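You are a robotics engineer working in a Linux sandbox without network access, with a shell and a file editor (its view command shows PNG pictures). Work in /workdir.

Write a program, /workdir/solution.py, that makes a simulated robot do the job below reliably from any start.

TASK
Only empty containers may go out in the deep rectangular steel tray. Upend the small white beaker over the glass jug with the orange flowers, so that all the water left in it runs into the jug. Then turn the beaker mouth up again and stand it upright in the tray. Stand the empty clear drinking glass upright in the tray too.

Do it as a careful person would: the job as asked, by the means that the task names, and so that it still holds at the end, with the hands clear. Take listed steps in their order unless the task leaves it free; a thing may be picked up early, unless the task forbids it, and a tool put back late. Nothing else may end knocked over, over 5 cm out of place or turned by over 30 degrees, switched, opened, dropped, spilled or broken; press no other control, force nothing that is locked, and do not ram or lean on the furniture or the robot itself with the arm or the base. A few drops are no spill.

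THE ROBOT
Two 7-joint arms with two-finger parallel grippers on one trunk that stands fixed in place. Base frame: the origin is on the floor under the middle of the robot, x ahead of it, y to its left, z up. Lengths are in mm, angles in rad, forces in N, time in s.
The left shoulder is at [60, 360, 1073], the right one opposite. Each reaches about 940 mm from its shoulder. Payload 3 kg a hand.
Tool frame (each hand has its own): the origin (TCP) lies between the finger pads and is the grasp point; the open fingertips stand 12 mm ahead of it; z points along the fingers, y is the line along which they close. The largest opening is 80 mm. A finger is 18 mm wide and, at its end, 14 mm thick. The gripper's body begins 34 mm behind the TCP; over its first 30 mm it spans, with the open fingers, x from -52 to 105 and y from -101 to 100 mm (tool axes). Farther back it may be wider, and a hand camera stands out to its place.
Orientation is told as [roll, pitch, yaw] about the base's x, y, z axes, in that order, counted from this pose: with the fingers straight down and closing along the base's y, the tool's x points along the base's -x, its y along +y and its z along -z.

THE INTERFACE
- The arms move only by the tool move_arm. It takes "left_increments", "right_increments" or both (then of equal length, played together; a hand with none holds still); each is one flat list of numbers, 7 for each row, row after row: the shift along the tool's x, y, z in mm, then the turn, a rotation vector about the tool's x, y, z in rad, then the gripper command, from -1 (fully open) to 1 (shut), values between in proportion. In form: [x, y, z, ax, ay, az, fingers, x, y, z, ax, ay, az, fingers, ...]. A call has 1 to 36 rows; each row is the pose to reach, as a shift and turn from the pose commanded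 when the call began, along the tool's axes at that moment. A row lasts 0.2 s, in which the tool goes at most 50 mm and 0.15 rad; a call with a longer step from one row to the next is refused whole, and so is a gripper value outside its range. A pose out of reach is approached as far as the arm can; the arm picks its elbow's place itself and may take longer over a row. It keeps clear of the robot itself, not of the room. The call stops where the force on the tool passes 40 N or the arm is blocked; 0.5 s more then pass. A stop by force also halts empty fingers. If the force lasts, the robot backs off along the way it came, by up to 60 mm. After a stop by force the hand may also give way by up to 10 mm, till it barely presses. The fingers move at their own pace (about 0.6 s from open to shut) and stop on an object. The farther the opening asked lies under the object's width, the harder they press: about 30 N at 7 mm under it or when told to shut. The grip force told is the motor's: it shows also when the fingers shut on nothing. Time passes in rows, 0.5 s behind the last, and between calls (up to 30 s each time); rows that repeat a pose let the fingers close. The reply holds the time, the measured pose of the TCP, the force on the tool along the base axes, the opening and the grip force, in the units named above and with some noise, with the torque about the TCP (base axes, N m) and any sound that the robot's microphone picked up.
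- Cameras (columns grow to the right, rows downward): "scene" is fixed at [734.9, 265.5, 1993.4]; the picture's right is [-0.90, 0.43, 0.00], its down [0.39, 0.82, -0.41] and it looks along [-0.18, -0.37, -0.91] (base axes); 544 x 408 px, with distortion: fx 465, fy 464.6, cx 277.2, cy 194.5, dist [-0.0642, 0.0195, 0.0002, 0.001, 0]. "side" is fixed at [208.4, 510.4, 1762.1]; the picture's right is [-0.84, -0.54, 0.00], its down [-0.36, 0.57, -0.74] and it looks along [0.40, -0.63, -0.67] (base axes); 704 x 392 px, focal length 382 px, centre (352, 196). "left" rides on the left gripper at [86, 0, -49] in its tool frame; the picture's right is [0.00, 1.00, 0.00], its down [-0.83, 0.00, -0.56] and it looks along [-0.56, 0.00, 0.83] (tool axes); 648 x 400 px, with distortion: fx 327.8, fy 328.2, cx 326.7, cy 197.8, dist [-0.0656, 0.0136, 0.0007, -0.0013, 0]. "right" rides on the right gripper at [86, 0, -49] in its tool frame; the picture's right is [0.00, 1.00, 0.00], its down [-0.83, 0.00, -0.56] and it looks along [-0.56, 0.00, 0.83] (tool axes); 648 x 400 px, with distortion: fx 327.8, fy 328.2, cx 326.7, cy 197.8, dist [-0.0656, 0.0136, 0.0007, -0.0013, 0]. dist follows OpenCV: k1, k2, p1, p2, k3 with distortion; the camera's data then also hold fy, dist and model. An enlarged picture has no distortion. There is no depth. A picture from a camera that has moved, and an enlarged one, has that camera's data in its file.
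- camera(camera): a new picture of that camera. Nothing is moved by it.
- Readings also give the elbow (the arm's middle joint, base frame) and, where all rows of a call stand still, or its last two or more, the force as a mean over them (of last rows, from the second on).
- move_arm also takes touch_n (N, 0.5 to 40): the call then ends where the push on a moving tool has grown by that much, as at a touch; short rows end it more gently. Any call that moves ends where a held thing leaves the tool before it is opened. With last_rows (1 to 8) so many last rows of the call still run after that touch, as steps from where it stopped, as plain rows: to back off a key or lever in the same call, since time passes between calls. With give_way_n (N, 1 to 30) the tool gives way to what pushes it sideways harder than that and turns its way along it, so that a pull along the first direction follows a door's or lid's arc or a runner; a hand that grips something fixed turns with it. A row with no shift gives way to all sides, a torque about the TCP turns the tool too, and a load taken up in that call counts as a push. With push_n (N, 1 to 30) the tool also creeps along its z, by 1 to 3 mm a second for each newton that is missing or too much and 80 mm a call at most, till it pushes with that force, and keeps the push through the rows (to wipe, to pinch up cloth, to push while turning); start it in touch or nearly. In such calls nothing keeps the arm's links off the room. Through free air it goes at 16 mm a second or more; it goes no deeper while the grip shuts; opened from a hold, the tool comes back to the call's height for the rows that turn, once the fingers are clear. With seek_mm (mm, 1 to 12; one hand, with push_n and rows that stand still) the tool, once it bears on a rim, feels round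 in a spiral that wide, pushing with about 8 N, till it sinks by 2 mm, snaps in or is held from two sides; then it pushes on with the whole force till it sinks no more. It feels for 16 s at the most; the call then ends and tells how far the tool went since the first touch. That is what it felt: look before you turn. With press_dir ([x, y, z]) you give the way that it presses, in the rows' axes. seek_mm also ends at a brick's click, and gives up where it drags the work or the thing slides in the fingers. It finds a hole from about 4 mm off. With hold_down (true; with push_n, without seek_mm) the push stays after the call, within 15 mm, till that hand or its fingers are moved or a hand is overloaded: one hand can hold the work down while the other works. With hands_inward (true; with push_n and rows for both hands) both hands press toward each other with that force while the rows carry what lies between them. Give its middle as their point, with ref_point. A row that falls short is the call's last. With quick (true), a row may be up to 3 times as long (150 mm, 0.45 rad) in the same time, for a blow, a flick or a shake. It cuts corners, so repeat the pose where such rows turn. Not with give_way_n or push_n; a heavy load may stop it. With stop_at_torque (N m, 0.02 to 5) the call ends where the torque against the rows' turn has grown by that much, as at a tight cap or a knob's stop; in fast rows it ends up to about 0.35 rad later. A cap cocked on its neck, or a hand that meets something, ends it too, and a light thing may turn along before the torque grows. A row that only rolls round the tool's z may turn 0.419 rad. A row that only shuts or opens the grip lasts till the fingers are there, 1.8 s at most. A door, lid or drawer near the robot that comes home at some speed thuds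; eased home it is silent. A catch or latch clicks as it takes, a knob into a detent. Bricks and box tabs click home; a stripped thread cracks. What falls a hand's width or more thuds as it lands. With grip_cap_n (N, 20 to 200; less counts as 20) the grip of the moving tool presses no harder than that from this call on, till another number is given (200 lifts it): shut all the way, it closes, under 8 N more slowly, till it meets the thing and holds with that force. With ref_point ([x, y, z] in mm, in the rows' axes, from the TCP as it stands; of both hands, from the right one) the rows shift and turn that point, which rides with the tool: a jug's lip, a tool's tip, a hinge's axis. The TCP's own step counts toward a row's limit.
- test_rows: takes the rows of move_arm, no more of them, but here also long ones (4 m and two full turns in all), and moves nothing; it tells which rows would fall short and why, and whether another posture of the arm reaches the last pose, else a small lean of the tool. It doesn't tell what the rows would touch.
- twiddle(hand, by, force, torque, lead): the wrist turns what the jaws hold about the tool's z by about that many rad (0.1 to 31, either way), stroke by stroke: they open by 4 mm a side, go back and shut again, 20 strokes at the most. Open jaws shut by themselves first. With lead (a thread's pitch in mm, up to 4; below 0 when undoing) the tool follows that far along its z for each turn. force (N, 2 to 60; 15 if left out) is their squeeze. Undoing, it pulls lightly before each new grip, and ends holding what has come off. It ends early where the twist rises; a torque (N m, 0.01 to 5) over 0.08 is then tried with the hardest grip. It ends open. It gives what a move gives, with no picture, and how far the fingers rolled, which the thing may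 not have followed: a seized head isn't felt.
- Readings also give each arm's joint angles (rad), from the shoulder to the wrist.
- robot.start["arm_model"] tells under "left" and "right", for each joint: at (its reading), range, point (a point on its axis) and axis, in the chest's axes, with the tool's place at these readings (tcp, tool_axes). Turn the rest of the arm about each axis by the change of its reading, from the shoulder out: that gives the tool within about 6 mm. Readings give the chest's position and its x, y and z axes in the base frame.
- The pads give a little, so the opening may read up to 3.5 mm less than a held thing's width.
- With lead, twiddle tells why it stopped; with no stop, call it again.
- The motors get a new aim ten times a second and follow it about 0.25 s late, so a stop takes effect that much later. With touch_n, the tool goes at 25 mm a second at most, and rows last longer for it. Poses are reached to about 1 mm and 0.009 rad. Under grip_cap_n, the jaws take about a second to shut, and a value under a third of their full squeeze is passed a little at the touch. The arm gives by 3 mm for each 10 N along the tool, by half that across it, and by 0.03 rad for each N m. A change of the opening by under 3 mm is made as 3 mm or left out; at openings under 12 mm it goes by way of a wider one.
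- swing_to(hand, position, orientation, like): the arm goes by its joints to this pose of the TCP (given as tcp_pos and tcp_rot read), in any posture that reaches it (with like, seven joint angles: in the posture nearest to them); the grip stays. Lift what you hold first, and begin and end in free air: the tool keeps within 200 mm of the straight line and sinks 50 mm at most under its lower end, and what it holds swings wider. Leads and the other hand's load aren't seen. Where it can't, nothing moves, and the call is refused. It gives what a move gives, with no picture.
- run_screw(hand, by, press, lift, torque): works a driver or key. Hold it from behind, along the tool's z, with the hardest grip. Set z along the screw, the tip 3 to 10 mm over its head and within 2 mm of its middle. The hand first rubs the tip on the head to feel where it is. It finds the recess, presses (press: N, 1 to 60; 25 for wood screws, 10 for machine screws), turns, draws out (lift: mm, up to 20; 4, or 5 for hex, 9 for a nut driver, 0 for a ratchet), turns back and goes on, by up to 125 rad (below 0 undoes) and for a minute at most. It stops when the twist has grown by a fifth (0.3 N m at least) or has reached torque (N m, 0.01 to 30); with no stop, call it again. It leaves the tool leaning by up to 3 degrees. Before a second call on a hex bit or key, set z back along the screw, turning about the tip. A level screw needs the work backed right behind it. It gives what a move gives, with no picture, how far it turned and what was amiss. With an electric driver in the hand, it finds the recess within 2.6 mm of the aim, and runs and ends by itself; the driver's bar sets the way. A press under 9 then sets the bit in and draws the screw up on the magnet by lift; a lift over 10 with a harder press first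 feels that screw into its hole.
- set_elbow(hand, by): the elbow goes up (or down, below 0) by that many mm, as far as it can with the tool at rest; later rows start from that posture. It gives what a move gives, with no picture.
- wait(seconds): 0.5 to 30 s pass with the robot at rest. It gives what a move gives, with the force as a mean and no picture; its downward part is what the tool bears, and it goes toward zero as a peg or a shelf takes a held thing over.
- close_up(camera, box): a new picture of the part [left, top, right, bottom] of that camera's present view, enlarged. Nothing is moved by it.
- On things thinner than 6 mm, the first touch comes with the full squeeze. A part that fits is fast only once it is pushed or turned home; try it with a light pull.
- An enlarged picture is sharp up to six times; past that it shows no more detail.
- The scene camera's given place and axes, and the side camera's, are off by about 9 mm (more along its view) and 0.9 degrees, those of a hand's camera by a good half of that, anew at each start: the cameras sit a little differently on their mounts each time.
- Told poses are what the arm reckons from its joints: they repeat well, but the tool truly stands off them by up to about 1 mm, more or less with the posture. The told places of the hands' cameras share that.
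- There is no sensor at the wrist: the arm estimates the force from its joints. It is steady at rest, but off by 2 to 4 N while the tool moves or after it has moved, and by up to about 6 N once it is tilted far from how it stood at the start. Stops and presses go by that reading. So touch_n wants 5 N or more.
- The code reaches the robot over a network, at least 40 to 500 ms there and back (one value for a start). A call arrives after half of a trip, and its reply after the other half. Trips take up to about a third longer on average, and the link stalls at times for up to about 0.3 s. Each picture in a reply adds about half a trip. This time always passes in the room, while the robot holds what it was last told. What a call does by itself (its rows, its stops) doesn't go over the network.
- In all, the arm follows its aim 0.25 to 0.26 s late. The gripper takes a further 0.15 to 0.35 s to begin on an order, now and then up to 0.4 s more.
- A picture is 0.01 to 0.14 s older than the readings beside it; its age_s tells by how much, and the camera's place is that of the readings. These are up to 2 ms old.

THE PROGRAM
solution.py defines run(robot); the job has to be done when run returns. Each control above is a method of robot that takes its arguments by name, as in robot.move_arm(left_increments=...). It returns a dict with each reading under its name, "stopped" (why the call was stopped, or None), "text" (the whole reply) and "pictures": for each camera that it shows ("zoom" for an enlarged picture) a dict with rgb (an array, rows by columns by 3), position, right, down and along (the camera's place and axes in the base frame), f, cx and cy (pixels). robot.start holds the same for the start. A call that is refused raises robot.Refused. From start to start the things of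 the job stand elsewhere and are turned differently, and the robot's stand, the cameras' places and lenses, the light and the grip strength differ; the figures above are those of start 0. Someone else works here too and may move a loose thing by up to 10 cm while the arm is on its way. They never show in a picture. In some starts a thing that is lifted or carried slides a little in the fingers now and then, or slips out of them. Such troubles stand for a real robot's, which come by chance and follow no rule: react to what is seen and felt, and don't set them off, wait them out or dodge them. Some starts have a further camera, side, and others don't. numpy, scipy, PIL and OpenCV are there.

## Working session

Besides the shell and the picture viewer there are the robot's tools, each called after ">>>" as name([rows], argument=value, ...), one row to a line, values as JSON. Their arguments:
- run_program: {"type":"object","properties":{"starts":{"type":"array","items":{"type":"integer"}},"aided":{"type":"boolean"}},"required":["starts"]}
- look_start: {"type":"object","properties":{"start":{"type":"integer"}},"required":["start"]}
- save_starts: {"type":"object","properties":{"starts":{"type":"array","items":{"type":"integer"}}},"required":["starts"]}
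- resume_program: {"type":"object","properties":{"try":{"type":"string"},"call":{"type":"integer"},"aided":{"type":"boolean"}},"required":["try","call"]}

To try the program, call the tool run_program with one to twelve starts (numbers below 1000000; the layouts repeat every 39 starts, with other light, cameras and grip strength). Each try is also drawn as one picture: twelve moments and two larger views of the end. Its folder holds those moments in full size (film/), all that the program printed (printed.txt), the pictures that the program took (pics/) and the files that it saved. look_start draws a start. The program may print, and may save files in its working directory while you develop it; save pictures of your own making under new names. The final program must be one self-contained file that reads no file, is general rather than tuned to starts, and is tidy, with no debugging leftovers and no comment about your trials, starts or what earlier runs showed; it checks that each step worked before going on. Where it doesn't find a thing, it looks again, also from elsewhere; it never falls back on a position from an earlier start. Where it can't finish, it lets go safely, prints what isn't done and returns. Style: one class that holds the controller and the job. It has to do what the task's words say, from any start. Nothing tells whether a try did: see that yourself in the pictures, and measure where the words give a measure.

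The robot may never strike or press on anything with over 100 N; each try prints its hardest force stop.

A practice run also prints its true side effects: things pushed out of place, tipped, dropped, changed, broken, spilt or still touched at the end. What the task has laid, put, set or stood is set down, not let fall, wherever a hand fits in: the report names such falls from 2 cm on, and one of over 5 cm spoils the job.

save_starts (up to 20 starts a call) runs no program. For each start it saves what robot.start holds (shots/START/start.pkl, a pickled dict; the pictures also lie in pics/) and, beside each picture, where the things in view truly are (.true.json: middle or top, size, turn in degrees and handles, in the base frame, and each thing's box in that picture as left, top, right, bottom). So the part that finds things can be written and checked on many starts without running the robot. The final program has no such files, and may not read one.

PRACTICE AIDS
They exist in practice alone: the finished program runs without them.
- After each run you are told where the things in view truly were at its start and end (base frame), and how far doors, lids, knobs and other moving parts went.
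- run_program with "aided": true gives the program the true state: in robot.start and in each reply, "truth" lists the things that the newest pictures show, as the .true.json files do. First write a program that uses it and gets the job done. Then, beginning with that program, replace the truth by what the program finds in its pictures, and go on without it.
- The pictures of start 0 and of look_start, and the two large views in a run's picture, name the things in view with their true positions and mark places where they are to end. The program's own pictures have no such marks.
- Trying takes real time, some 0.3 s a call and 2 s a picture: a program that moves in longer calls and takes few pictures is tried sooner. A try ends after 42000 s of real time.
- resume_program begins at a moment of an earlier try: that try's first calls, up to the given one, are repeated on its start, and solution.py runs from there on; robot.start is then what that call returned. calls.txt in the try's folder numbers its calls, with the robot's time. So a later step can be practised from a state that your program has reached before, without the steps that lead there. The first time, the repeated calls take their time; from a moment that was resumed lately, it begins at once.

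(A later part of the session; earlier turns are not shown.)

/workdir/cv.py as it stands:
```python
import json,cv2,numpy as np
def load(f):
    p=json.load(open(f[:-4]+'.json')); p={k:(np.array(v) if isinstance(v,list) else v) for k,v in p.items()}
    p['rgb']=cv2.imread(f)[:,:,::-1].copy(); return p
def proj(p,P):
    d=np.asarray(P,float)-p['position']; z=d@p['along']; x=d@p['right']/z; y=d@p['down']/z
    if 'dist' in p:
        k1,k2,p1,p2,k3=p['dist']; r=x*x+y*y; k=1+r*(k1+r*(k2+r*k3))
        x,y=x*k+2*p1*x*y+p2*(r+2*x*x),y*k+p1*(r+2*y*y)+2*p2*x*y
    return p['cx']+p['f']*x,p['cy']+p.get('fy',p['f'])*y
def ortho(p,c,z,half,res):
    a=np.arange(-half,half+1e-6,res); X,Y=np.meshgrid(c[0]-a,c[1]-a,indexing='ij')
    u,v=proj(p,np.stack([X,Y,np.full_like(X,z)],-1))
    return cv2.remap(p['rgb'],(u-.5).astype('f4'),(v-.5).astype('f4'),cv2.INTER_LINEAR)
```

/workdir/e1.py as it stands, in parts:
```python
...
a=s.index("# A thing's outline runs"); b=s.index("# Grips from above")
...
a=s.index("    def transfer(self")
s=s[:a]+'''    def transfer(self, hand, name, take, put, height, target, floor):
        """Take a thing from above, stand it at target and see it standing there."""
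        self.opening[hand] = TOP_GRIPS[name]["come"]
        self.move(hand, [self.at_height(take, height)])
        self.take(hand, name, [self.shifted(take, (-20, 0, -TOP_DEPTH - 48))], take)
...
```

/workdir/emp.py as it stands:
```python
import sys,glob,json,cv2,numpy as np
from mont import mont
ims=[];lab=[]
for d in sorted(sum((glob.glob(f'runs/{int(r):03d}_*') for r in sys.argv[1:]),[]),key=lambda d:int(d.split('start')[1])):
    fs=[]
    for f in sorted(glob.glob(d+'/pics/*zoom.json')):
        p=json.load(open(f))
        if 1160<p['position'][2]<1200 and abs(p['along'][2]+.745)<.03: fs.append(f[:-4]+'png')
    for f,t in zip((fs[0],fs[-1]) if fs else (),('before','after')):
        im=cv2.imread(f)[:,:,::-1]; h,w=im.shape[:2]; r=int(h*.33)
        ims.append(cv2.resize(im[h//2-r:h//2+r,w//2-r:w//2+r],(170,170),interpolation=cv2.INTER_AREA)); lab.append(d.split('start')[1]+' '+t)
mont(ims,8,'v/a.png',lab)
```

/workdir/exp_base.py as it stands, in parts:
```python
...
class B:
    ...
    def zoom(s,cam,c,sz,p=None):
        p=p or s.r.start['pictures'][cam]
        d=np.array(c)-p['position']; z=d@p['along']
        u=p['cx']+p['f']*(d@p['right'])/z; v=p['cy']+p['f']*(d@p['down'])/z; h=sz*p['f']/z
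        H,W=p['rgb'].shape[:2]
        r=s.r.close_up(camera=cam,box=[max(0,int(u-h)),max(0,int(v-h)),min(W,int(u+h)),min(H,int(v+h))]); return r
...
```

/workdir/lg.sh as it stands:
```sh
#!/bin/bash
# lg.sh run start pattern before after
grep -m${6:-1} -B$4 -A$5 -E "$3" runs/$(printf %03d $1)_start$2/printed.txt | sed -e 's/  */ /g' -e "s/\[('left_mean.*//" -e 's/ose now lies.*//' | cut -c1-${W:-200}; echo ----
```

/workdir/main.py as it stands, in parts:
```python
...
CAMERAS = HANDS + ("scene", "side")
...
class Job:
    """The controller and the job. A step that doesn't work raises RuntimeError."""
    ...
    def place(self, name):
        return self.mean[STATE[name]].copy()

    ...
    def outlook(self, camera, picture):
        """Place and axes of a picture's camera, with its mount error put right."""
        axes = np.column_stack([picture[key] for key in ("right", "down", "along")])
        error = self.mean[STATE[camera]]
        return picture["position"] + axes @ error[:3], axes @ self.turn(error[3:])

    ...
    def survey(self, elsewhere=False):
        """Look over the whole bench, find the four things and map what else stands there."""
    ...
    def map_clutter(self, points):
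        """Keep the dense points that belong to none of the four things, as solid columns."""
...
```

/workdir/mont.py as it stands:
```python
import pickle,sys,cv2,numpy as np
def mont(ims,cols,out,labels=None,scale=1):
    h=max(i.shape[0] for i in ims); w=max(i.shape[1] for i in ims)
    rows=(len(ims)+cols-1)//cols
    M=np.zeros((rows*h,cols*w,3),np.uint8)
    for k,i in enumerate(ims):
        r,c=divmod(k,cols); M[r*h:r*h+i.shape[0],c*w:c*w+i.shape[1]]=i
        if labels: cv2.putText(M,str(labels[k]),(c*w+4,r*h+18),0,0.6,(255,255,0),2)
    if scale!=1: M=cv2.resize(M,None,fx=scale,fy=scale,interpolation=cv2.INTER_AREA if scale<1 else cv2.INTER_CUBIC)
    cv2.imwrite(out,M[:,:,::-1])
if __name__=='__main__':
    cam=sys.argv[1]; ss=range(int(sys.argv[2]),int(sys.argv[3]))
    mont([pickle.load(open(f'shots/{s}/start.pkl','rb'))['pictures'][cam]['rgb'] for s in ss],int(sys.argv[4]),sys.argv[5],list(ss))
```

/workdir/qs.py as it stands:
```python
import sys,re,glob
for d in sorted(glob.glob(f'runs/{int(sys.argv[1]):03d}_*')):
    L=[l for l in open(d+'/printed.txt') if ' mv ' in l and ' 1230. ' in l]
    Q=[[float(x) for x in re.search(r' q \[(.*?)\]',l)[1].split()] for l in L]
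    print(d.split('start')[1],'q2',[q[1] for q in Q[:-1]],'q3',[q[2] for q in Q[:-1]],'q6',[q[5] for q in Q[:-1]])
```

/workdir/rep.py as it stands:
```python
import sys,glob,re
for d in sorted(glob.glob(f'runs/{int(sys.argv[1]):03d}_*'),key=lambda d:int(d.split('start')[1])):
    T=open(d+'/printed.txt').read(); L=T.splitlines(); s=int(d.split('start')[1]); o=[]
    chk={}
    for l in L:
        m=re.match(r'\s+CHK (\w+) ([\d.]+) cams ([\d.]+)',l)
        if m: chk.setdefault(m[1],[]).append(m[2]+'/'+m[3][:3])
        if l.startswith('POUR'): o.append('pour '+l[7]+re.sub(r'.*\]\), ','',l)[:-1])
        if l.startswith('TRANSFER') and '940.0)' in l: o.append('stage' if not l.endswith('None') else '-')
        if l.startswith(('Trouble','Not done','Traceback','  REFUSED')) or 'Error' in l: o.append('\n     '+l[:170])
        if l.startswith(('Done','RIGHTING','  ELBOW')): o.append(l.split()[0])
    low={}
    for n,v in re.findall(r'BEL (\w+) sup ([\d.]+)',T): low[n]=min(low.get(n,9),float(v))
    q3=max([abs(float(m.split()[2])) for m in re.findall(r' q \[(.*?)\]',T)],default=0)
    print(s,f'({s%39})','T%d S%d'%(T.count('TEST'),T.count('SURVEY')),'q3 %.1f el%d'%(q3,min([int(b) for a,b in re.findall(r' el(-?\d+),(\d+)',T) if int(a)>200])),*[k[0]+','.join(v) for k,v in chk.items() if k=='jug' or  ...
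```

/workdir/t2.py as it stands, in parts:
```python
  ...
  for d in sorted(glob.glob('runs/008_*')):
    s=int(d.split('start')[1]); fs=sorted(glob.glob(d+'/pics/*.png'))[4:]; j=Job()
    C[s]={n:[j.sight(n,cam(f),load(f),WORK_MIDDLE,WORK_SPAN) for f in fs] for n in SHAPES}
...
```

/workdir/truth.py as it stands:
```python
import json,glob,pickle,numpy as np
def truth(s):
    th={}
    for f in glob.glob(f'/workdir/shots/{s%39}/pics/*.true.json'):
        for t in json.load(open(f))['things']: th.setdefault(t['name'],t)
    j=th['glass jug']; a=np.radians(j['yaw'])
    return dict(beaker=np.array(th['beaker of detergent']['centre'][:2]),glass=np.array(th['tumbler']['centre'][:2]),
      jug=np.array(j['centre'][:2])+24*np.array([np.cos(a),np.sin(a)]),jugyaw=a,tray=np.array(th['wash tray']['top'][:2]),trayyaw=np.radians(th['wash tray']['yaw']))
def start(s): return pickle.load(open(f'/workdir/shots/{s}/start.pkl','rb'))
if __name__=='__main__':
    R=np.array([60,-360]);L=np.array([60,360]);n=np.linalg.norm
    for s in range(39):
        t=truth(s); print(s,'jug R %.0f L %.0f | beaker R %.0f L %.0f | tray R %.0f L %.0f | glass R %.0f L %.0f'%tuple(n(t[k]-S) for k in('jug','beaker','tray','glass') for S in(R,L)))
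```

>>> run_program(starts=[94,105,106,40,41,42,45,47,50,51,52,54])

```text
start 94: the program ran to its end; ended at 285 s after 225 calls; force stops 0; side effects: wash tray was pushed out of place; picture: runs/017_start94/film.png
truly, at the start (base frame, mm): beaker of detergent middle [370.0, -279.0, 978.0], turned -121.0 degrees; glass jug middle [767.0, 92.0, 1023.0], turned 179.0 degrees; wash tray top [461.0, 17.0, 944.0], turned 84.0 degrees; tumbler middle [457.0, 219.0, 986.0], turned -171.0 degrees
truly, at the end (base frame, mm): beaker of detergent middle [441.0, -130.0, 982.0], turned -87.0 degrees; glass jug middle [767.0, 92.0, 1023.0], turned 179.0 degrees; wash tray top [448.0, -79.0, 944.0], turned 83.0 degrees; tumbler middle [454.0, -33.0, 990.0], turned 174.0 degrees
truly, parts that move: degreaser spray trigger turns from 0 (shut) to 20 (open) degrees: -0 at the start, -0 to -0 on the way, -0 at the end; parts scale tare button slides from 0 (shut) to 2 (open) mm: -0 at the start, -0 to -0 on the way, -0 at the end; phone side key slides from 0 (shut) to 1 (open) mm: -0 at the start, -0 to -0 on the way, -0 at the end

start 105: the program ran to its end; ended at 302 s after 176 calls; force stops 0; side effects: none; picture: runs/017_start105/film.png
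truly, at the start (base frame, mm): beaker of detergent middle [350.0, -318.0, 978.0], turned 134.0 degrees; glass jug middle [848.0, -52.0, 1023.0], turned 158.0 degrees; wash tray top [407.0, -115.0, 944.0], turned -94.0 degrees; tumbler middle [392.0, 331.0, 986.0], turned -23.0 degrees
truly, at the end (base frame, mm): beaker of detergent middle [405.0, -168.0, 982.0], turned 121.0 degrees; glass jug middle [848.0, -52.0, 1023.0], turned 158.0 degrees; wash tray top [407.0, -115.0, 944.0], turned -94.0 degrees; tumbler middle [412.0, -69.0, 990.0], turned -66.0 degrees
truly, parts that move: degreaser spray trigger turns from 0 (shut) to 20 (open) degrees: -0 at the start, -0 to -0 on the way, -0 at the end

start 106: the program ran to its end; ended at 348 s after 199 calls; force stops 0; side effects: none; picture: runs/017_start106/film.png
truly, at the start (base frame, mm): beaker of detergent middle [737.0, 36.0, 978.0], turned -115.0 degrees; glass jug middle [882.0, 122.0, 1023.0], turned -178.0 degrees; wash tray top [515.0, 95.0, 944.0], turned 95.0 degrees; tumbler middle [505.0, 394.0, 986.0], turned 124.0 degrees; steel wash tray middle [515.0, 95.0, 977.0], turned 95.0 degrees
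truly, at the end (base frame, mm): beaker of detergent middle [552.0, 521.0, 978.0], turned -120.0 degrees; glass jug middle [882.0, 122.0, 1023.0], turned -178.0 degrees; wash tray top [515.0, 95.0, 944.0], turned 95.0 degrees; tumbler middle [505.0, 394.0, 986.0], turned 124.0 degrees
truly, parts that move: degreaser spray trigger turns from 0 (shut) to 20 (open) degrees: -0 at the start, -0 to -0 on the way, -0 at the end; phone side key slides from 0 (shut) to 1 (open) mm: -0 at the start, -0 to -0 on the way, -0 at the end

start 40: the program ran to its end; ended at 262 s after 139 calls; force stops 0; side effects: none; picture: runs/017_start40/film.png
truly, at the start (base frame, mm): beaker of detergent middle [529.0, -200.0, 978.0], turned 139.0 degrees; glass jug middle [870.0, 62.0, 1023.0], turned -90.0 degrees; wash tray top [665.0, 88.0, 944.0], turned 5.0 degrees; tumbler middle [589.0, 355.0, 986.0], turned 108.0 degrees
truly, at the end (base frame, mm): beaker of detergent middle [612.0, 84.0, 982.0], turned 159.0 degrees; glass jug middle [870.0, 62.0, 1023.0], turned -90.0 degrees; wash tray top [665.0, 88.0, 944.0], turned 5.0 degrees; tumbler middle [705.0, 91.0, 990.0], turned 75.0 degrees
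truly, parts that move: degreaser spray trigger turns from 0 (shut) to 20 (open) degrees: -0 at the start, -0 to -0 on the way, -0 at the end

start 41: the program ran to its end; ended at 233 s after 137 calls; force stops 0; side effects: none; picture: runs/017_start41/film.png
truly, at the start (base frame, mm): beaker of detergent middle [551.0, -336.0, 978.0], turned -168.0 degrees; glass jug middle [878.0, 1.0, 1023.0], turned -79.0 degrees; wash tray top [622.0, 46.0, 944.0], turned 87.0 degrees; tumbler middle [688.0, 321.0, 986.0], turned 159.0 degrees
truly, at the end (base frame, mm): beaker of detergent middle [618.0, -6.0, 982.0], turned -117.0 degrees; glass jug middle [878.0, 1.0, 1023.0], turned -79.0 degrees; wash tray top [622.0, 46.0, 944.0], turned 87.0 degrees; tumbler middle [623.0, 89.0, 990.0], turned 127.0 degrees
truly, parts that move: parts scale tare button slides from 0 (shut) to 2 (open) mm: -0 at the start, -0 to -0 on the way, -0 at the end; degreaser spray trigger turns from 0 (shut) to 20 (open) degrees: -0 at the start, -0 to -0 on the way, -0 at the end

start 42: the program ran to its end; ended at 334 s after 178 calls; force stops 0; side effects: none; picture: runs/017_start42/film.png
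truly, at the start (base frame, mm): beaker of detergent middle [632.0, -277.0, 978.0], turned 47.0 degrees; glass jug middle [862.0, 123.0, 1023.0], turned -173.0 degrees; wash tray top [625.0, 6.0, 944.0], turned -9.0 degrees; tumbler middle [555.0, 280.0, 986.0], turned 151.0 degrees
truly, at the end (base frame, mm): beaker of detergent middle [573.0, 14.0, 982.0], turned 59.0 degrees; glass jug middle [862.0, 123.0, 1023.0], turned -173.0 degrees; wash tray top [625.0, 6.0, 944.0], turned -9.0 degrees; tumbler middle [665.0, -4.0, 990.0], turned 101.0 degrees
truly, parts that move: degreaser spray trigger turns from 0 (shut) to 20 (open) degrees: -0 at the start, -0 to -0 on the way, -0 at the end; parts scale tare button slides from 0 (shut) to 2 (open) mm: -0 at the start, -0 to -0 on the way, -0 at the end; phone side key slides from 0 (shut) to 1 (open) mm: -0 at the start, -0 to -0 on the way, -0 at the end

start 45: the program ran to its end; ended at 221 s after 136 calls; force stops 0; side effects: none; picture: runs/017_start45/film.png
truly, at the start (base frame, mm): beaker of detergent middle [493.0, -241.0, 978.0], turned -91.0 degrees; glass jug middle [855.0, -11.0, 1023.0], turned 178.0 degrees; wash tray top [529.0, -48.0, 944.0], turned 48.0 degrees; tumbler middle [434.0, 245.0, 986.0], turned 122.0 degrees; steel wash tray middle [529.0, -48.0, 977.0], turned 48.0 degrees
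truly, at the end (base frame, mm): beaker of detergent middle [495.0, -87.0, 982.0], turned -146.0 degrees; glass jug middle [855.0, -11.0, 1023.0], turned 178.0 degrees; wash tray top [529.0, -48.0, 944.0], turned 48.0 degrees; tumbler middle [556.0, -15.0, 990.0], turned 67.0 degrees
truly, parts that move: degreaser spray trigger turns from 0 (shut) to 20 (open) degrees: -0 at the start, -0 to -0 on the way, -0 at the end

start 47: the program ran to its end; ended at 241 s after 134 calls; force stops 0; side effects: none; picture: runs/017_start47/film.png
truly, at the start (base frame, mm): beaker of detergent middle [498.0, -159.0, 978.0], turned 67.0 degrees; glass jug middle [858.0, -12.0, 1023.0], turned 91.0 degrees; wash tray top [551.0, 66.0, 944.0], turned -165.0 degrees; tumbler middle [590.0, 410.0, 986.0], turned -37.0 degrees; steel wash tray middle [551.0, 66.0, 977.0], turned -165.0 degrees
truly, at the end (base frame, mm): beaker of detergent middle [501.0, 53.0, 982.0], turned 61.0 degrees; glass jug middle [858.0, -12.0, 1023.0], turned 91.0 degrees; wash tray top [551.0, 66.0, 944.0], turned -165.0 degrees; tumbler middle [596.0, 81.0, 990.0], turned -69.0 degrees
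truly, parts that move: degreaser spray trigger turns from 0 (shut) to 20 (open) degrees: -0 at the start, -0 to -0 on the way, -0 at the end

start 50: the program ran to its end; ended at 231 s after 135 calls; force stops 0; side effects: none; picture: runs/017_start50/film.png
truly, at the start (base frame, mm): beaker of detergent middle [665.0, -355.0, 978.0], turned 151.0 degrees; glass jug middle [834.0, 56.0, 1023.0], turned 14.0 degrees; wash tray top [575.0, -41.0, 944.0], turned 5.0 degrees; tumbler middle [563.0, 343.0, 986.0], turned 149.0 degrees
truly, at the end (base frame, mm): beaker of detergent middle [626.0, -35.0, 982.0], turned 180.0 degrees; glass jug middle [834.0, 56.0, 1023.0], turned 14.0 degrees; wash tray top [575.0, -41.0, 944.0], turned 5.0 degrees; tumbler middle [532.0, -43.0, 990.0], turned 108.0 degrees
truly, parts that move: degreaser spray trigger turns from 0 (shut) to 20 (open) degrees: -0 at the start, -0 to -0 on the way, -0 at the end; parts scale tare button slides from 0 (shut) to 2 (open) mm: -0 at the start, -0 to -0 on the way, -0 at the end; start key of the bath slides from 0 (shut) to 2 (open) mm: -0 at the start, -0 to -0 on the way, -0 at the end; time dial of the bath turns from 0 (shut) to 108 (open) degrees: 0 at the start, 0 to 0 on the way, 0 at the end

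start 51: the program ran to its end; ended at 244 s after 137 calls; force stops 0; side effects: none; picture: runs/017_start51/film.png
truly, at the start (base frame, mm): beaker of detergent middle [634.0, -303.0, 978.0], turned -172.0 degrees; glass jug middle [891.0, 13.0, 1023.0], turned -95.0 degrees; wash tray top [629.0, 91.0, 944.0], turned 13.0 degrees; tumbler middle [638.0, 358.0, 986.0], turned -81.0 degrees
truly, at the end (base frame, mm): beaker of detergent middle [578.0, 79.0, 982.0], turned -140.0 degrees; glass jug middle [891.0, 13.0, 1023.0], turned -95.0 degrees; wash tray top [629.0, 91.0, 944.0], turned 13.0 degrees; tumbler middle [672.0, 103.0, 990.0], turned -101.0 degrees
truly, parts that move: parts scale tare button slides from 0 (shut) to 2 (open) mm: -0 at the start, -0 to -0 on the way, -0 at the end; degreaser spray trigger turns from 0 (shut) to 20 (open) degrees: -0 at the start, -0 to -0 on the way, -0 at the end

start 52: the program ran to its end; ended at 238 s after 135 calls; force stops 0; side effects: none; picture: runs/017_start52/film.png
truly, at the start (base frame, mm): beaker of detergent middle [574.0, -278.0, 978.0], turned -1.0 degrees; glass jug middle [883.0, 24.0, 1023.0], turned -179.0 degrees; wash tray top [538.0, -90.0, 944.0], turned 20.0 degrees; tumbler middle [486.0, 197.0, 986.0], turned 67.0 degrees
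truly, at the end (base frame, mm): beaker of detergent middle [588.0, -72.0, 982.0], turned -38.0 degrees; glass jug middle [883.0, 24.0, 1023.0], turned -179.0 degrees; wash tray top [538.0, -90.0, 944.0], turned 20.0 degrees; tumbler middle [500.0, -104.0, 990.0], turned 54.0 degrees
truly, parts that move: degreaser spray trigger turns from 0 (shut) to 20 (open) degrees: -0 at the start, -0 to -0 on the way, -0 at the end; phone side key slides from 0 (shut) to 1 (open) mm: -0 at the start, -0 to -0 on the way, -0 at the end

start 54: the program ran to its end; ended at 282 s after 136 calls; force stops 0; side effects: none; picture: runs/017_start54/film.png
truly, at the start (base frame, mm): beaker of detergent middle [550.0, -248.0, 978.0], turned 90.0 degrees; glass jug middle [870.0, 12.0, 1023.0], turned -90.0 degrees; wash tray top [577.0, 69.0, 944.0], turned 26.0 degrees; tumbler middle [477.0, 291.0, 986.0], turned 176.0 degrees
truly, at the end (base frame, mm): beaker of detergent middle [529.0, 45.0, 982.0], turned 129.0 degrees; glass jug middle [870.0, 12.0, 1023.0], turned -90.0 degrees; wash tray top [577.0, 69.0, 944.0], turned 26.0 degrees; tumbler middle [614.0, 85.0, 990.0], turned 160.0 degrees
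truly, parts that move: degreaser spray trigger turns from 0 (shut) to 20 (open) degrees: -0 at the start, -0 to -0 on the way, -0 at the end
```

```bash
cd /workdir && python3 rep.py 17; python3 qs.py 17; python3 emp.py 17
```

```text
40 (1) T0 S1 q3 1.0 el1194 j6.45/3.0,2.40/2.0 pour r(0.3, 0) Done:
41 (2) T0 S1 q3 0.7 el1224 j7.21/3.0 pour r(0.4, 0) Done:
42 (3) T0 S2 q3 1.1 el1182 t12.55/3.0,11.20/3.0 b11.50/3.0,10.63/3.0 g9.31/3.0,9.53/3.0 j7.86/2.8,7.56/3.0 - - - - 
     Trouble: no hand has a free way with the beaker. pour r(0.3, 6) Done:
45 (6) T0 S1 q3 0.5 el1281 j5.35/3.0 pour r(0.4, 0) Done:
47 (8) T0 S1 q3 0.4 el1241 j8.05/3.0 pour r(0.4, 0) Done:
50 (11) T0 S1 q3 0.8 el1197 j6.27/3.0 pour r(0.4, 0) Done:
51 (12) T0 S1 q3 0.7 el1192 j5.95/3.0 pour r(0.4, 0) Done:
52 (13) T0 S1 q3 1.3 el1203 j5.68/2.7 pour r(0.4, 0) Done:
54 (15) T0 S1 q3 0.5 el1231 j5.64/3.0 pour r(0.4, 0) Done:
94 (16) T0 S1 q3 0.8 el1309 j5.04/2.6,2.62/1.0 pour r(0.4, 0) 
     Trouble: the glass is not in the fingers. 
     Trouble: the tray is not seen where it was expected. 
     Trouble: the hand met something on its way to the glass. Done:
105 (27) T0 S2 q3 0.8 el1300 t11.03/3.0,10.74/3.0 b6.28/2.8,5.54/2.8 g5.87/2.4,5.45/2.3 j6.22/3.0,5.83/3.0 pour r(0.4, 0) - - - - - - - - - - - - - 
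     Trouble: no hand has a free way with the beaker. Done:
106 (28) T0 S1 q3 0.5 el1229 j6.11/3.0 stage pour l(-0.4, 0) 
     Trouble: the jug is not seen where it was expected. pour l(-0.4, 0) 
     Trouble: the jug is not seen where it was expected. pour l(-0.4, 0) 
     Trouble: the jug is not seen where it was expected. pour l(-0.4, 0) 
     Trouble: the jug is not seen where it was expected. pour l(-0.4, 0) 
     Trouble: the jug is not seen where it was expected. 
     Not done: emptying the beaker into the jug; standing the beaker in the tray; standing the glass in the tray; seeing both upright in the tray.
105 q2 [0.55, 0.53] q3 [0.04, 0.11] q6 [0.42, 0.39]
106 q2 [] q3 [] q6 []
40 q2 [0.92, 0.9] q3 [0.0, 0.22] q6 [0.36, 0.28]
41 q2 [0.84, 0.81] q3 [0.04, 0.23] q6 [0.46, 0.37]
42 q2 [0.98, 0.93] q3 [0.0, 0.22] q6 [0.39, 0.28]
45 q2 [0.63, 0.62] q3 [0.16, 0.31] q6 [0.4, 0.33]
47 q2 [0.78, 0.75] q3 [-0.05, 0.01] q6 [0.46, 0.44]
50 q2 [0.93, 0.9] q3 [0.06, 0.25] q6 [0.47, 0.4]
51 q2 [0.94, 0.88] q3 [0.0, 0.19] q6 [0.49, 0.4]
52 q2 [0.84, 0.83] q3 [0.2, 0.43] q6 [0.41, 0.31]
54 q2 [0.81, 0.78] q3 [0.01, 0.13] q6 [0.46, 0.4]
94 q2 [0.51, 0.49] q3 [0.05, 0.06] q6 [0.41, 0.41]
```

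View /workdir/v/a.png

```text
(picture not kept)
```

```bash
cd /workdir; W=400 ./lg.sh 17 94 "not in the fingers" 6 62 | grep -vE "gs (beaker|jug)|BEL jug|swing" | sed -e 's/ q \[[^]]*\]//' -e 's/ err \[nan nan\]//' -e 's/array//g' | cut -c1-190; W=150 ./lg.sh 17 106 "jug is not seen" 5 0; grep -m1 "BEL jug" runs/017_start106/printed.txt
```

```text
BEL glass sup 0.99 [456.97 218.39] yaw 0
 mv 187 l [ 469.33 253.27 1055. -0.34 1.57 0. ] e0.4 el25,1398 F [0.9, -0.7, 1.9] w 40.0 
 mv 190 l [ 469.33 253.27 1009. -0.34 1.57 0. ] e0.5 el47,1399 F [-0.3, 0.1, 2.0] w 40.0 
 mv 191 l [ 469.33 253.27 1009. -0.34 1.57 0. ] e1.5 el46,1399 F [-1.0, -0.5, 3.6] w 4.3 
 mv 193 l [ 469.33 253.27 1105. -0.34 1.57 0. ] e2.0 el11,1396 F [0.9, 0.7, -3.9] w 3.2 
 mv 194 l [ 481.3 178.2 1105.2 -0.64 1.57 0. ] e0.0 el44,1399 F [-0.7, 1.7, 0.7] w 0.0 RAISED ng left the tool; the commanded pose is now the measured one [('stopped in row 4 (left hand)', '
Trouble: the glass is not in the fingers.
 mv 197 l [ 300. 330. 1430. -0.2 1.57 -0. ] e0.6 el-74,1370 F [0.8, 0.4, -0.5] w 0.0 
 mv 199 l [ 300. 330. 1430. -0.2 1.57 -0. ] e0.5 el-73,1371 F [0.5, 0.4, 0.4] w 79.6 
 gs tray ri,le,sc, [(2.94, 460, 16), (0.71, 417, 23), (0.67, 490, 13)]
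BEL tray sup 2.92 [460.64 15.96] yaw 84
BEL beaker sup 2.94 [454.65 -34.39] yaw 0
 gs glass ri,le,sc, [(2.98, 470, 202), (0.4, 414, 111), (0.18, 574, 322)]
BEL glass sup 2.98 [470.93 202.72] yaw 0
 gs glass ri,le,sc, [(2.95, 471, 202), (0.41, 417, 86), (0.39, 413, 112)]
BEL glass sup 2.93 [471.18 202.69] yaw 0
TRANSFER ('glass', ([471.18, 202.66]), ([465.24, 59.73]), 944.0) ('left', ([ 484.4 , 237.22, 1009. , -0.37, 1.57, 0. ]), ([ 497.1 , 78.53, 1013. , -1.04, 1.57, 0. ]), np.float64(1105.0))
 mv 206 l [ 484.4 237.22 1105. -0.37 1.57 0. ] e0.9 el29,1398 F [0.2, 1.6, 1.1] w 39.6 
 mv 207 l [ 503.08 230.07 1080. -0.37 1.57 0. ] e1.0 el56,1399 F [0.5, 1.9, 1.0] w 39.6 
 gs glass le, [(1.0, 471, 202), (0.11, 487, 187)]
BEL glass sup 1.00 [471.67 202.63] yaw 0
 mv 208 l [ 484.89 237.18 1055. -0.37 1.57 0. ] e0.9 el44,1399 F [0.5, 0.1, 0.9] w 39.6 
 mv 210 l [ 484.89 237.18 1009. -0.37 1.57 0. ] e0.6 el64,1399 F [0.5, 0.7, 1.7] w 39.6 
 mv 212 l [ 484.89 237.18 1009. -0.37 1.57 0. ] e1.1 el64,1399 F [-0.2, -1.1, 2.6] w 5.4 
 mv 214 l [ 484.89 237.18 1105. -0.37 1.57 0. ] e0.9 el29,1398 F [1.0, 0.4, -3.2] w 4.3 
 mv 215 l [ 497.1 78.53 1105. -1.04 1.57 0. ] e0.8 el96,1396 F [0.8, 3.1, -2.2] w 5.0 
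 gs tray sc, [(1.0, 447, -79), (0.58, 477, -83), (0.24, 501, -83)]
 gs tray sc,ri, [(1.99, 446, -79), (0.58, 477, -83), (0.35, 401, -75)]
 gs tray sc,ri,le, [(2.46, 445, -79), (0.58, 477, -83), (0.42, 408, -75)]
Trouble: the tray is not seen where it was expected.
 mv 219 l [ 484.89 237.18 1105. -0.37 1.57 0. ] e0.6 el31,1398 F [0.2, -0.2, -2.1] w 4.3 
 mv 220 l [ 484.89 237.18 1034. -0.37 1.57 0. ] e5.6 el51,1399 F [-2.0, 2.7, 12.4] w 4.0 
 mv 222 l [ 485.8 237.8 1040.3 -0.37 1.57 0. ] e0.0 el50,1399 F [2.4, 1.7, 2.4] w 4.0 True 
 mv 223 l [ 484.5 237.3 1039.5 -0.37 1.57 0. ] e0.0 el51,1399 F [1.4, 0.8, 0.5] w 4.0 True 
 mv 224 l [ 484.5 237.3 1039.5 -0.37 1.57 0. ] e1.2 el51,1399 F [1.2, 0.4, 0.7] w 40.0 
 mv 227 l [ 300. 330. 1430. -0.2 1.57 -0. ] e3.1 el-75,1370 F [-0.1, 1.3, -0.6] w 40.0 
 mv 230 l [ 300. 330. 1430. -0.2 1.57 -0. ] e0.5 el-74,1370 F [0.3, 0.7, 0.6] w 79.9 
 gs tray ri,le,sc, [(2.95, 447, -79), (0.67, 447, -44), (0.57, 478, -84)]
BEL tray sup 2.95 [447.11 -79.56] yaw 84
 gs tray ri,le,sc, [(2.92, 446, -78), (0.65, 448, -43), (0.56, 478, -84)]
BEL tray sup 2.92 [447.01 -79.25] yaw 84
BEL beaker sup 3.00 [ 441.01 -129.63] yaw 0
BEL beaker sup 3.00 [ 441.01 -129.63] yaw 0
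 gs glass ri,le,sc, [(2.98, 471, 203), (0.2, 573, 321), (0.07, 567, 147)]
BEL glass sup 2.96 [471.38 203.36] yaw 0
TRANSFER ('glass', ([471.36, 203.35]), ([451.6 , -35.49]), 944.0) ('left', ([ 458.19, 168.77, 1009. , -0.36, 1.57, 0. ]), ([ 425.31, -61.53, 1013. , -0.79, 1.57, 0. ]), np.float64(1105.0))
 mv 238 l [ 458.19 168.77 1105. -0.36 1.57 0. ] e1.8 el23,1397 F [0.4, 0.6, 0.9] w 40.0 
 mv 239 l [ 476.88 161.65 1080. -0.36 1.57 0. ] e1.2 el49,1399 F [-0.5, 0.5, 1.7] w 40.0 
 gs glass le, [(1.0, 471, 200), (0.08, 531, 247)]
BEL glass sup 0.96 [471.35 201.39] yaw 0
 mv 240 l [ 458.19 166.81 1055. -0.36 1.57 0. ] e0.9 el37,1398 F [1.4, -0.2, 1.4] w 40.0 
 mv 242 l [ 457.8 165.8 1044.1 -0.36 1.57 0. ] e0.0 el42,1399 F [0.5, 0.2, 2.1] w 40.0 True 
Trouble: the hand met something on its way to the glass.
 mv 246 l [ 300. 330. 1430. -0.2 1.57 -0. ] e2.6 el-71,1372 F [-0.8, 1.9, 0.3] w 40.0 
 mv 249 l [ 300. 330. 1430. -0.2 1.57 -0. ] e0.6 el-73,1371 F [-0.4, 1.0, 0.8] w 79.9 
 gs tray ri,le,sc, [(2.95, 446, -79), (0.64, 447, -45), (0.59, 478, -83)]
BEL tray sup 2.95 [446.87 -79.24] yaw 84
BEL beaker sup 2.99 [ 440.95 -129.72] yaw 0
----
 mv 145 l [ 852.67 149.33 1260. -0.69 0.25 -3.14] e1.2 q [-0.1 0.47 0.49 1.39 1.27 0.29 1.57] el272,1321 F [-0.2, 3.1, -0.4] w 54.2 
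 swing mv 146 l [ 852.67 149.33 1260. -0.69 0.25 -3.14] e0.7 q [0.24 0.44 0.02 1.37 1.48 0.41 1.55] el262,1324 F [0.1, 2.5, -0.3] w 54.2 
 gs jug sc, [(0.31, 914, 132), (0.3, 906, 226), (0.24, 910, 90)]
 gs jug sc,ri, [(0.31, 914, 132), (0.3, 906, 226), (0.24, 910, 90)]
 gs jug sc,ri,le, [(0.92, 882, 124), (0.63, 882, 102), (0.33, 909, 225)]
Trouble: the jug is not seen where it was expected.
----
BEL jug sup 3.88 [858.84 120.63] err [nan nan] yaw 0
```

View /workdir/runs/017_start94/film.png

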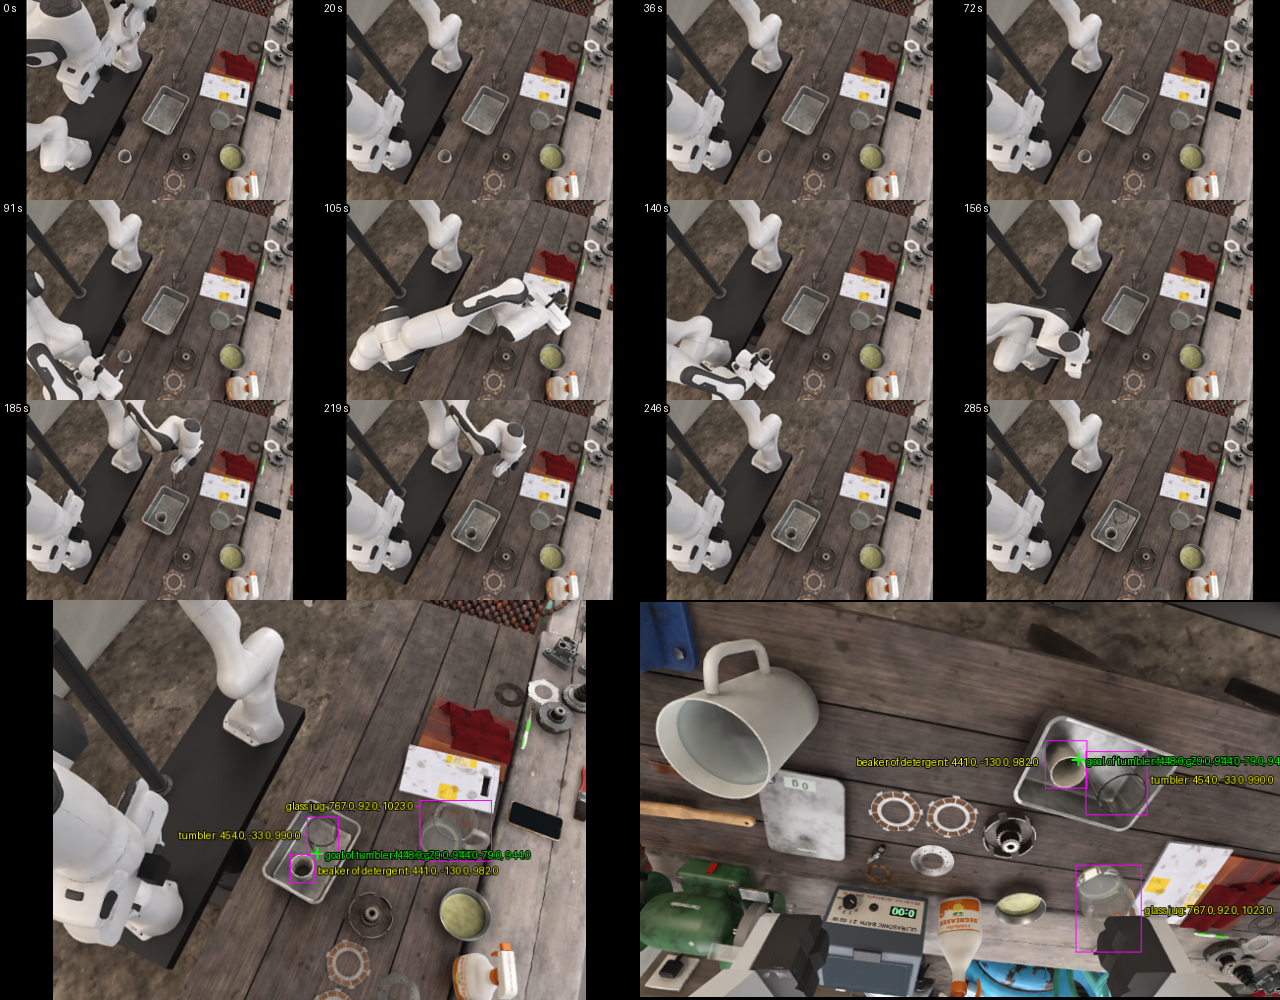

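```bash
cd /workdir && W=400 ./lg.sh 17 94 "met something" 0 32 | grep -E "glass| mv" | grep -v "swing\|gs " | sed -e 's/ q \[[^]]*\]//' -e 's/ err \[nan nan\]//' -e 's/array//g' | cut -c1-130; cat > slide.py <<'E'
import sys,re,glob
for d in sorted(sum((glob.glob(f'runs/{int(r):03d}_*') for r in sys.argv[1:]),[])):
    M=[(float(m[1].split()[2]),float(m[1].split()[4]),float(m[2]),float(m[3]),m[0]) for m in re.findall(r'mv \d+ (\w) \[(.*?)\].* F \[.*?, .*?, (.*?)\] w ([\d.]+)',open(d+'/printed.txt').read())]
    o=[];cur=[]
    for m in M:
        if 1<m[3]<12 or 48<m[3]<60: cur.append(m)
        elif cur:
            k='G' if cur[0][3]<12 else 'B' if cur[0][1]>1 else 'S'
            o.append('%s %.1f>%.1f z%.0f'%(k,cur[0][3],cur[min(1,len(cur)-1)][3],cur[-1][0])); cur=[]
    print(d[5:].replace('_start',':'),*o,sep=' | ')
E
python3 slide.py 10 16 17
```

```text
Trouble: the hand met something on its way to the glass.
 mv 246 l [ 300. 330. 1430. -0.2 1.57 -0. ] e2.6 el-71,1372 F [-0.8, 1.9, 0.3] w 40.0 
 mv 249 l [ 300. 330. 1430. -0.2 1.57 -0. ] e0.6 el-73,1371 F [-0.4, 1.0, 0.8] w 79.9 
BEL glass sup 2.96 [484.67 121.08] yaw 0
BEL glass sup 2.95 [484.54 120.95] yaw 0
TRANSFER ('glass', ([484.55, 120.94]), ([451.46, -35.45]), 944.0) ('left', ([ 502.7 , 153.18, 1009. , -0.51, 1.57, 0. ]), ([ 482.4
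 mv 256 l [ 502.7 153.18 1105. -0.51 1.57 0. ] e1.7 el72,1399 F [-0.5, 1.2, 1.4] w 40.0 
 mv 257 l [ 520.13 143.37 1080. -0.51 1.57 0. ] e0.4 el97,1396 F [-0.8, 1.5, 0.8] w 40.0 
BEL glass sup 1.00 [485.08 120.89] yaw 0
 mv 258 l [ 503.23 153.13 1055. -0.51 1.57 0. ] e0.9 el85,1398 F [0.8, 0.0, 0.4] w 40.0 
 mv 261 l [ 503.23 153.13 1009. -0.51 1.57 0. ] e0.6 el104,1395 F [0.0, 0.5, 1.9] w 40.0 
 mv 262 l [ 503.23 153.13 1009. -0.51 1.57 0. ] e1.0 el104,1395 F [-0.5, -0.7, 2.8] w 4.3 
 mv 264 l [ 503.23 153.13 1105. -0.51 1.57 0. ] e0.8 el72,1399 F [0.4, -0.2, -3.2] w 4.0 
 mv 266 l [ 482.41 -15.16 1105. -0.99 1.57 0. ] e0.7 el129,1387 F [0.0, 1.0, -1.1] w 3.6 
 mv 268 l [ 482.41 -15.16 1038. -0.99 1.57 0. ] e0.4 el147,1381 F [0.4, 1.5, -1.3] w 3.6 
 mv 271 l [ 482. -15.3 1016.8 -0.99 1.57 0. ] e0.0 el154,1378 F [0.8, -0.1, 0.2] w 3.6 True 
 mv 272 l [ 482.1 -14.9 1016.6 -0.99 1.57 0. ] e0.0 el154,1378 F [0.0, 1.1, 0.0] w 3.6 True 
 mv 274 l [ 482.1 -14.9 1016.6 -0.99 1.57 0. ] e0.1 el154,1378 F [0.4, 0.8, 0.6] w 24.5 
 mv 275 l [ 482.1 -14.9 1105. -0.99 1.57 0. ] e0.9 el129,1387 F [-0.3, 1.0, -0.2] w 24.5 
BEL glass sup 0.98 [453.63 -32.61] yaw 0
010:10 | S 54.1>54.1 z984 | B 54.3>54.3 z996 | G 5.0>4.6 z1019
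010:14 | S 53.9>53.9 z984 | B 55.0>55.0 z995 | G 5.1>4.8 z1022
010:19 | B 54.9>54.9 z991 | S 54.7>54.7 z992 | B 54.2>54.2 z996 | G 4.5>4.1 z1017
010:20 | S 54.6>54.6 z992 | B 55.4>55.4 z997 | G 3.8>3.6 z1017
010:22 | S 54.6>54.6 z992 | S 54.2>54.2 z992 | B 54.6>54.6 z996 | G 4.1>3.7 z1016
010:23 | B 55.4>55.4 z992 | S 54.2>53.5 z990 | B 55.4>55.4 z992 | G 5.0>4.8 z1017
010:28 | B 55.4>55.4 z992 | S 54.6>54.6 z992 | B 55.4>55.4 z997 | G 5.1>4.7 z1017
010:36 | S 54.7>54.7 z989
010:4
010:5 | S 54.0>54.0 z992 | B 54.7>54.7 z997 | G 4.7>4.7 z1016
010:7 | S 53.6>55.1 z994 | B 55.1>55.1 z992 | B 54.8>54.8 z996 | G 4.1>3.3 z1023
010:9 | S 54.6>54.6 z992 | B 55.5>55.5 z996 | G 5.1>4.8 z1016
016:43 | B 55.0>55.0 z992 | S 54.0>54.0 z992 | B 54.4>54.4 z996 | G 4.8>4.6 z1016
016:46 | S 54.3>54.3 z993 | B 55.4>55.4 z996 | G 4.2>4.0 z1016
016:55 | S 54.5>54.5 z992 | B 55.1>55.1 z995 | G 4.3>4.1 z1017
016:58 | B 54.7>54.7 z992 | S 54.7>54.7 z992 | B 54.7>54.7 z995 | G 4.1>4.1 z1015
016:59 | S 54.3>54.3 z992 | B 55.4>55.4 z997 | G 3.8>3.5 z1015
016:61 | S 54.2>54.2 z993 | B 54.6>54.6 z996 | G 3.5>3.5 z1017
016:62 | B 54.7>54.7 z992 | S 54.3>54.3 z992 | B 54.3>54.3 z996 | G 4.9>4.9 z1017
016:66 | S 54.6>54.6 z992 | B 55.2>55.2 z996 | G 4.7>4.7 z1017
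016:67 | B 55.1>55.1 z992 | S 54.0>54.0 z984 | B 55.6>55.6 z996 | G 4.9>4.6 z1017
016:71 | B 55.4>55.4 z992 | S 54.7>54.4 z988 | B 54.7>54.7 z996 | G 5.0>5.0 z1016
016:75 | S 54.5>54.5 z991 | B 55.4>55.4 z996 | G 4.9>4.6 z1016
016:76 | S 54.5>54.5 z992 | B 55.1>55.1 z996 | G 4.9>4.9 z1017
017:105 | S 54.8>54.8 z993 | B 55.2>55.2 z995 | G 5.1>4.8 z1017
017:106 | B 55.1>56.2 z1001 | S 54.2>54.2 z988 | S 53.8>53.8 z993 | S 53.8>53.2 z984 | S 53.8>53.0 z984 | S 53.7>52.1 z984
017:40 | S 54.4>54.4 z992 | B 55.4>55.4 z996 | G 4.6>4.5 z1017
017:41 | S 54.6>54.6 z992 | B 55.2>55.2 z996 | G 5.0>4.8 z1017
017:42 | S 54.6>54.9 z987 | B 55.2>55.2 z996 | G 4.8>4.2 z1033
017:45 | S 54.3>54.6 z988 | B 55.4>55.4 z996 | G 4.9>4.7 z1017
017:47 | S 54.5>54.1 z984 | B 55.3>55.7 z999 | G 4.9>4.8 z1017
017:50 | S 54.0>53.4 z984 | B 54.9>54.9 z996 | G 4.5>4.2 z1018
017:51 | S 54.1>54.4 z995 | B 54.1>54.7 z1000 | G 4.4>4.4 z1017
017:52 | S 54.0>54.0 z992 | B 55.4>55.4 z995 | G 5.0>5.0 z1015
017:54 | S 53.8>53.8 z992 | B 54.3>54.3 z996 | G 4.6>4.4 z1018
017:94 | S 54.7>54.7 z984 | B 55.4>55.4 z996 | G 4.3>3.2 z1105 | G 5.4>4.3 z1040 | G 4.3>4.0 z1017
```

```bash
cd /workdir && cat > t6.py <<'E'
import sys,glob,pickle,os
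exec(open('main.py').read())
from truth import truth,start
from cv import load
np.set_printoptions(precision=2,suppress=True,linewidth=200)
class Fake:
    Refused=KeyError
    def __init__(s,n): s.start=start(n%39)
    def test_rows(s,**k): return {'text':'ok'}
def replay(d):
    n=int(d.split('start')[1]); j=Job(Fake(n)); j.pose=dict(j.rest); c=d+'/survey.pkl'
    if not os.path.exists(c):
        fs=[f for f in sorted(glob.glob(d+'/pics/*.png')) if 'zoom' not in f and '/000_' not in f]
        j.cameras=[k for k in CAMERAS if any(k in f for f in fs)]; it=iter(fs)
        j.picture=lambda k:load(next(it)); j.move=j.park=lambda *a:0; j.close_ups=lambda *a:[]
        j.map_clutter=lambda P:pickle.dump((j.mean,j.cov,j.yaw,j.front,P.astype('f4')),open(c,'wb')); j.survey(); del j.map_clutter
    j.mean,j.cov,j.yaw,j.front,j.P=pickle.load(open(c,'rb')); j.map_clutter(j.P); return j
def draw(j):
    P=j.clutter.data; H=np.zeros((110,170))
    np.maximum.at(H,(((P[:,0]-200)/8).astype(int).clip(0,109),((P[:,1]+800)/8).astype(int).clip(0,169)),P[:,2]-940)
    im=cv2.resize(cv2.applyColorMap(H.astype('u1'),cv2.COLORMAP_TURBO)[:,:,::-1],None,fx=2,fy=2,interpolation=0); px=lambda p:(int((p[1]+800)/4),int((p[0]-200)/4))
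    for k,r in (('beaker',29),('glass',40),('jug',60)): cv2.circle(im,px(j.place(k)),r//4,(255,255,255))
    cv2.polylines(im,[np.array([px(j.place('tray')+[z.real,z.imag]) for z in np.array([119+84j,119-84j,-119-84j,-119+84j])*np.exp(1j*j.yaw['tray'])])],1,(255,255,255)); return im
E
python3 - <<'E'
from t6 import *
from mont import mont
import json
ims=[]
for s in (42,105):
    j=replay(f'runs/017_start{s}'); ims.append(draw(j)); P=j.clutter.data
    near=P[norm(P[:,:2]-j.place('beaker'),axis=1)<150]; print(s,j.place('beaker'),near[near[:,2]>1005][-12:].tolist())
    ims.append(cv2.resize(cv2.imread([f for f in sorted(glob.glob(f'runs/017_start{s}/pics/*right.png'))][2])[:,:,::-1],(340,220)))
for s,lo,hi in ((106,1340,1370),(94,1150,1160)):
    f=[f for f in sorted(glob.glob(f'runs/017_start{s}/pics/*zoom.json')) if lo<json.load(open(f))['position'][2]<hi and json.load(open(f))['position'][1]>100][0]
    k=sorted(glob.glob(f'runs/017_start{s}/pics/*zoom.json')); i=k.index(f)
    for g in (k[i-2],f): ims.append(cv2.resize(cv2.imread(g[:-4]+'png')[:,:,::-1],(340,220),interpolation=cv2.INTER_AREA))
mont(ims,4,'v/a.png',[42,42,105,105,106,106,94,94])
E
```

```text
42 [ 631.97 -277.31] []
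105 [ 350.96 -318.45] [[408.0431761894115, -232.0, 1086.0], [408.0431761894115, -232.0, 1094.0], [408.0431761894115, -232.0, 1102.0], [408.0431761894115, -232.0, 1110.0], [408.0431761894115, -232.0, 1118.0], [408.0431761894115, -232.0, 1126.0], [408.0431761894115, -232.0, 1134.0], [408.0431761894115, -232.0, 1142.0], [408.0431761894115, -232.0, 1150.0], [408.0431761894115, -232.0, 1158.0], [408.0431761894115, -232.0, 1166.0], [408.0431761894115, -232.0, 1174.0]]
```

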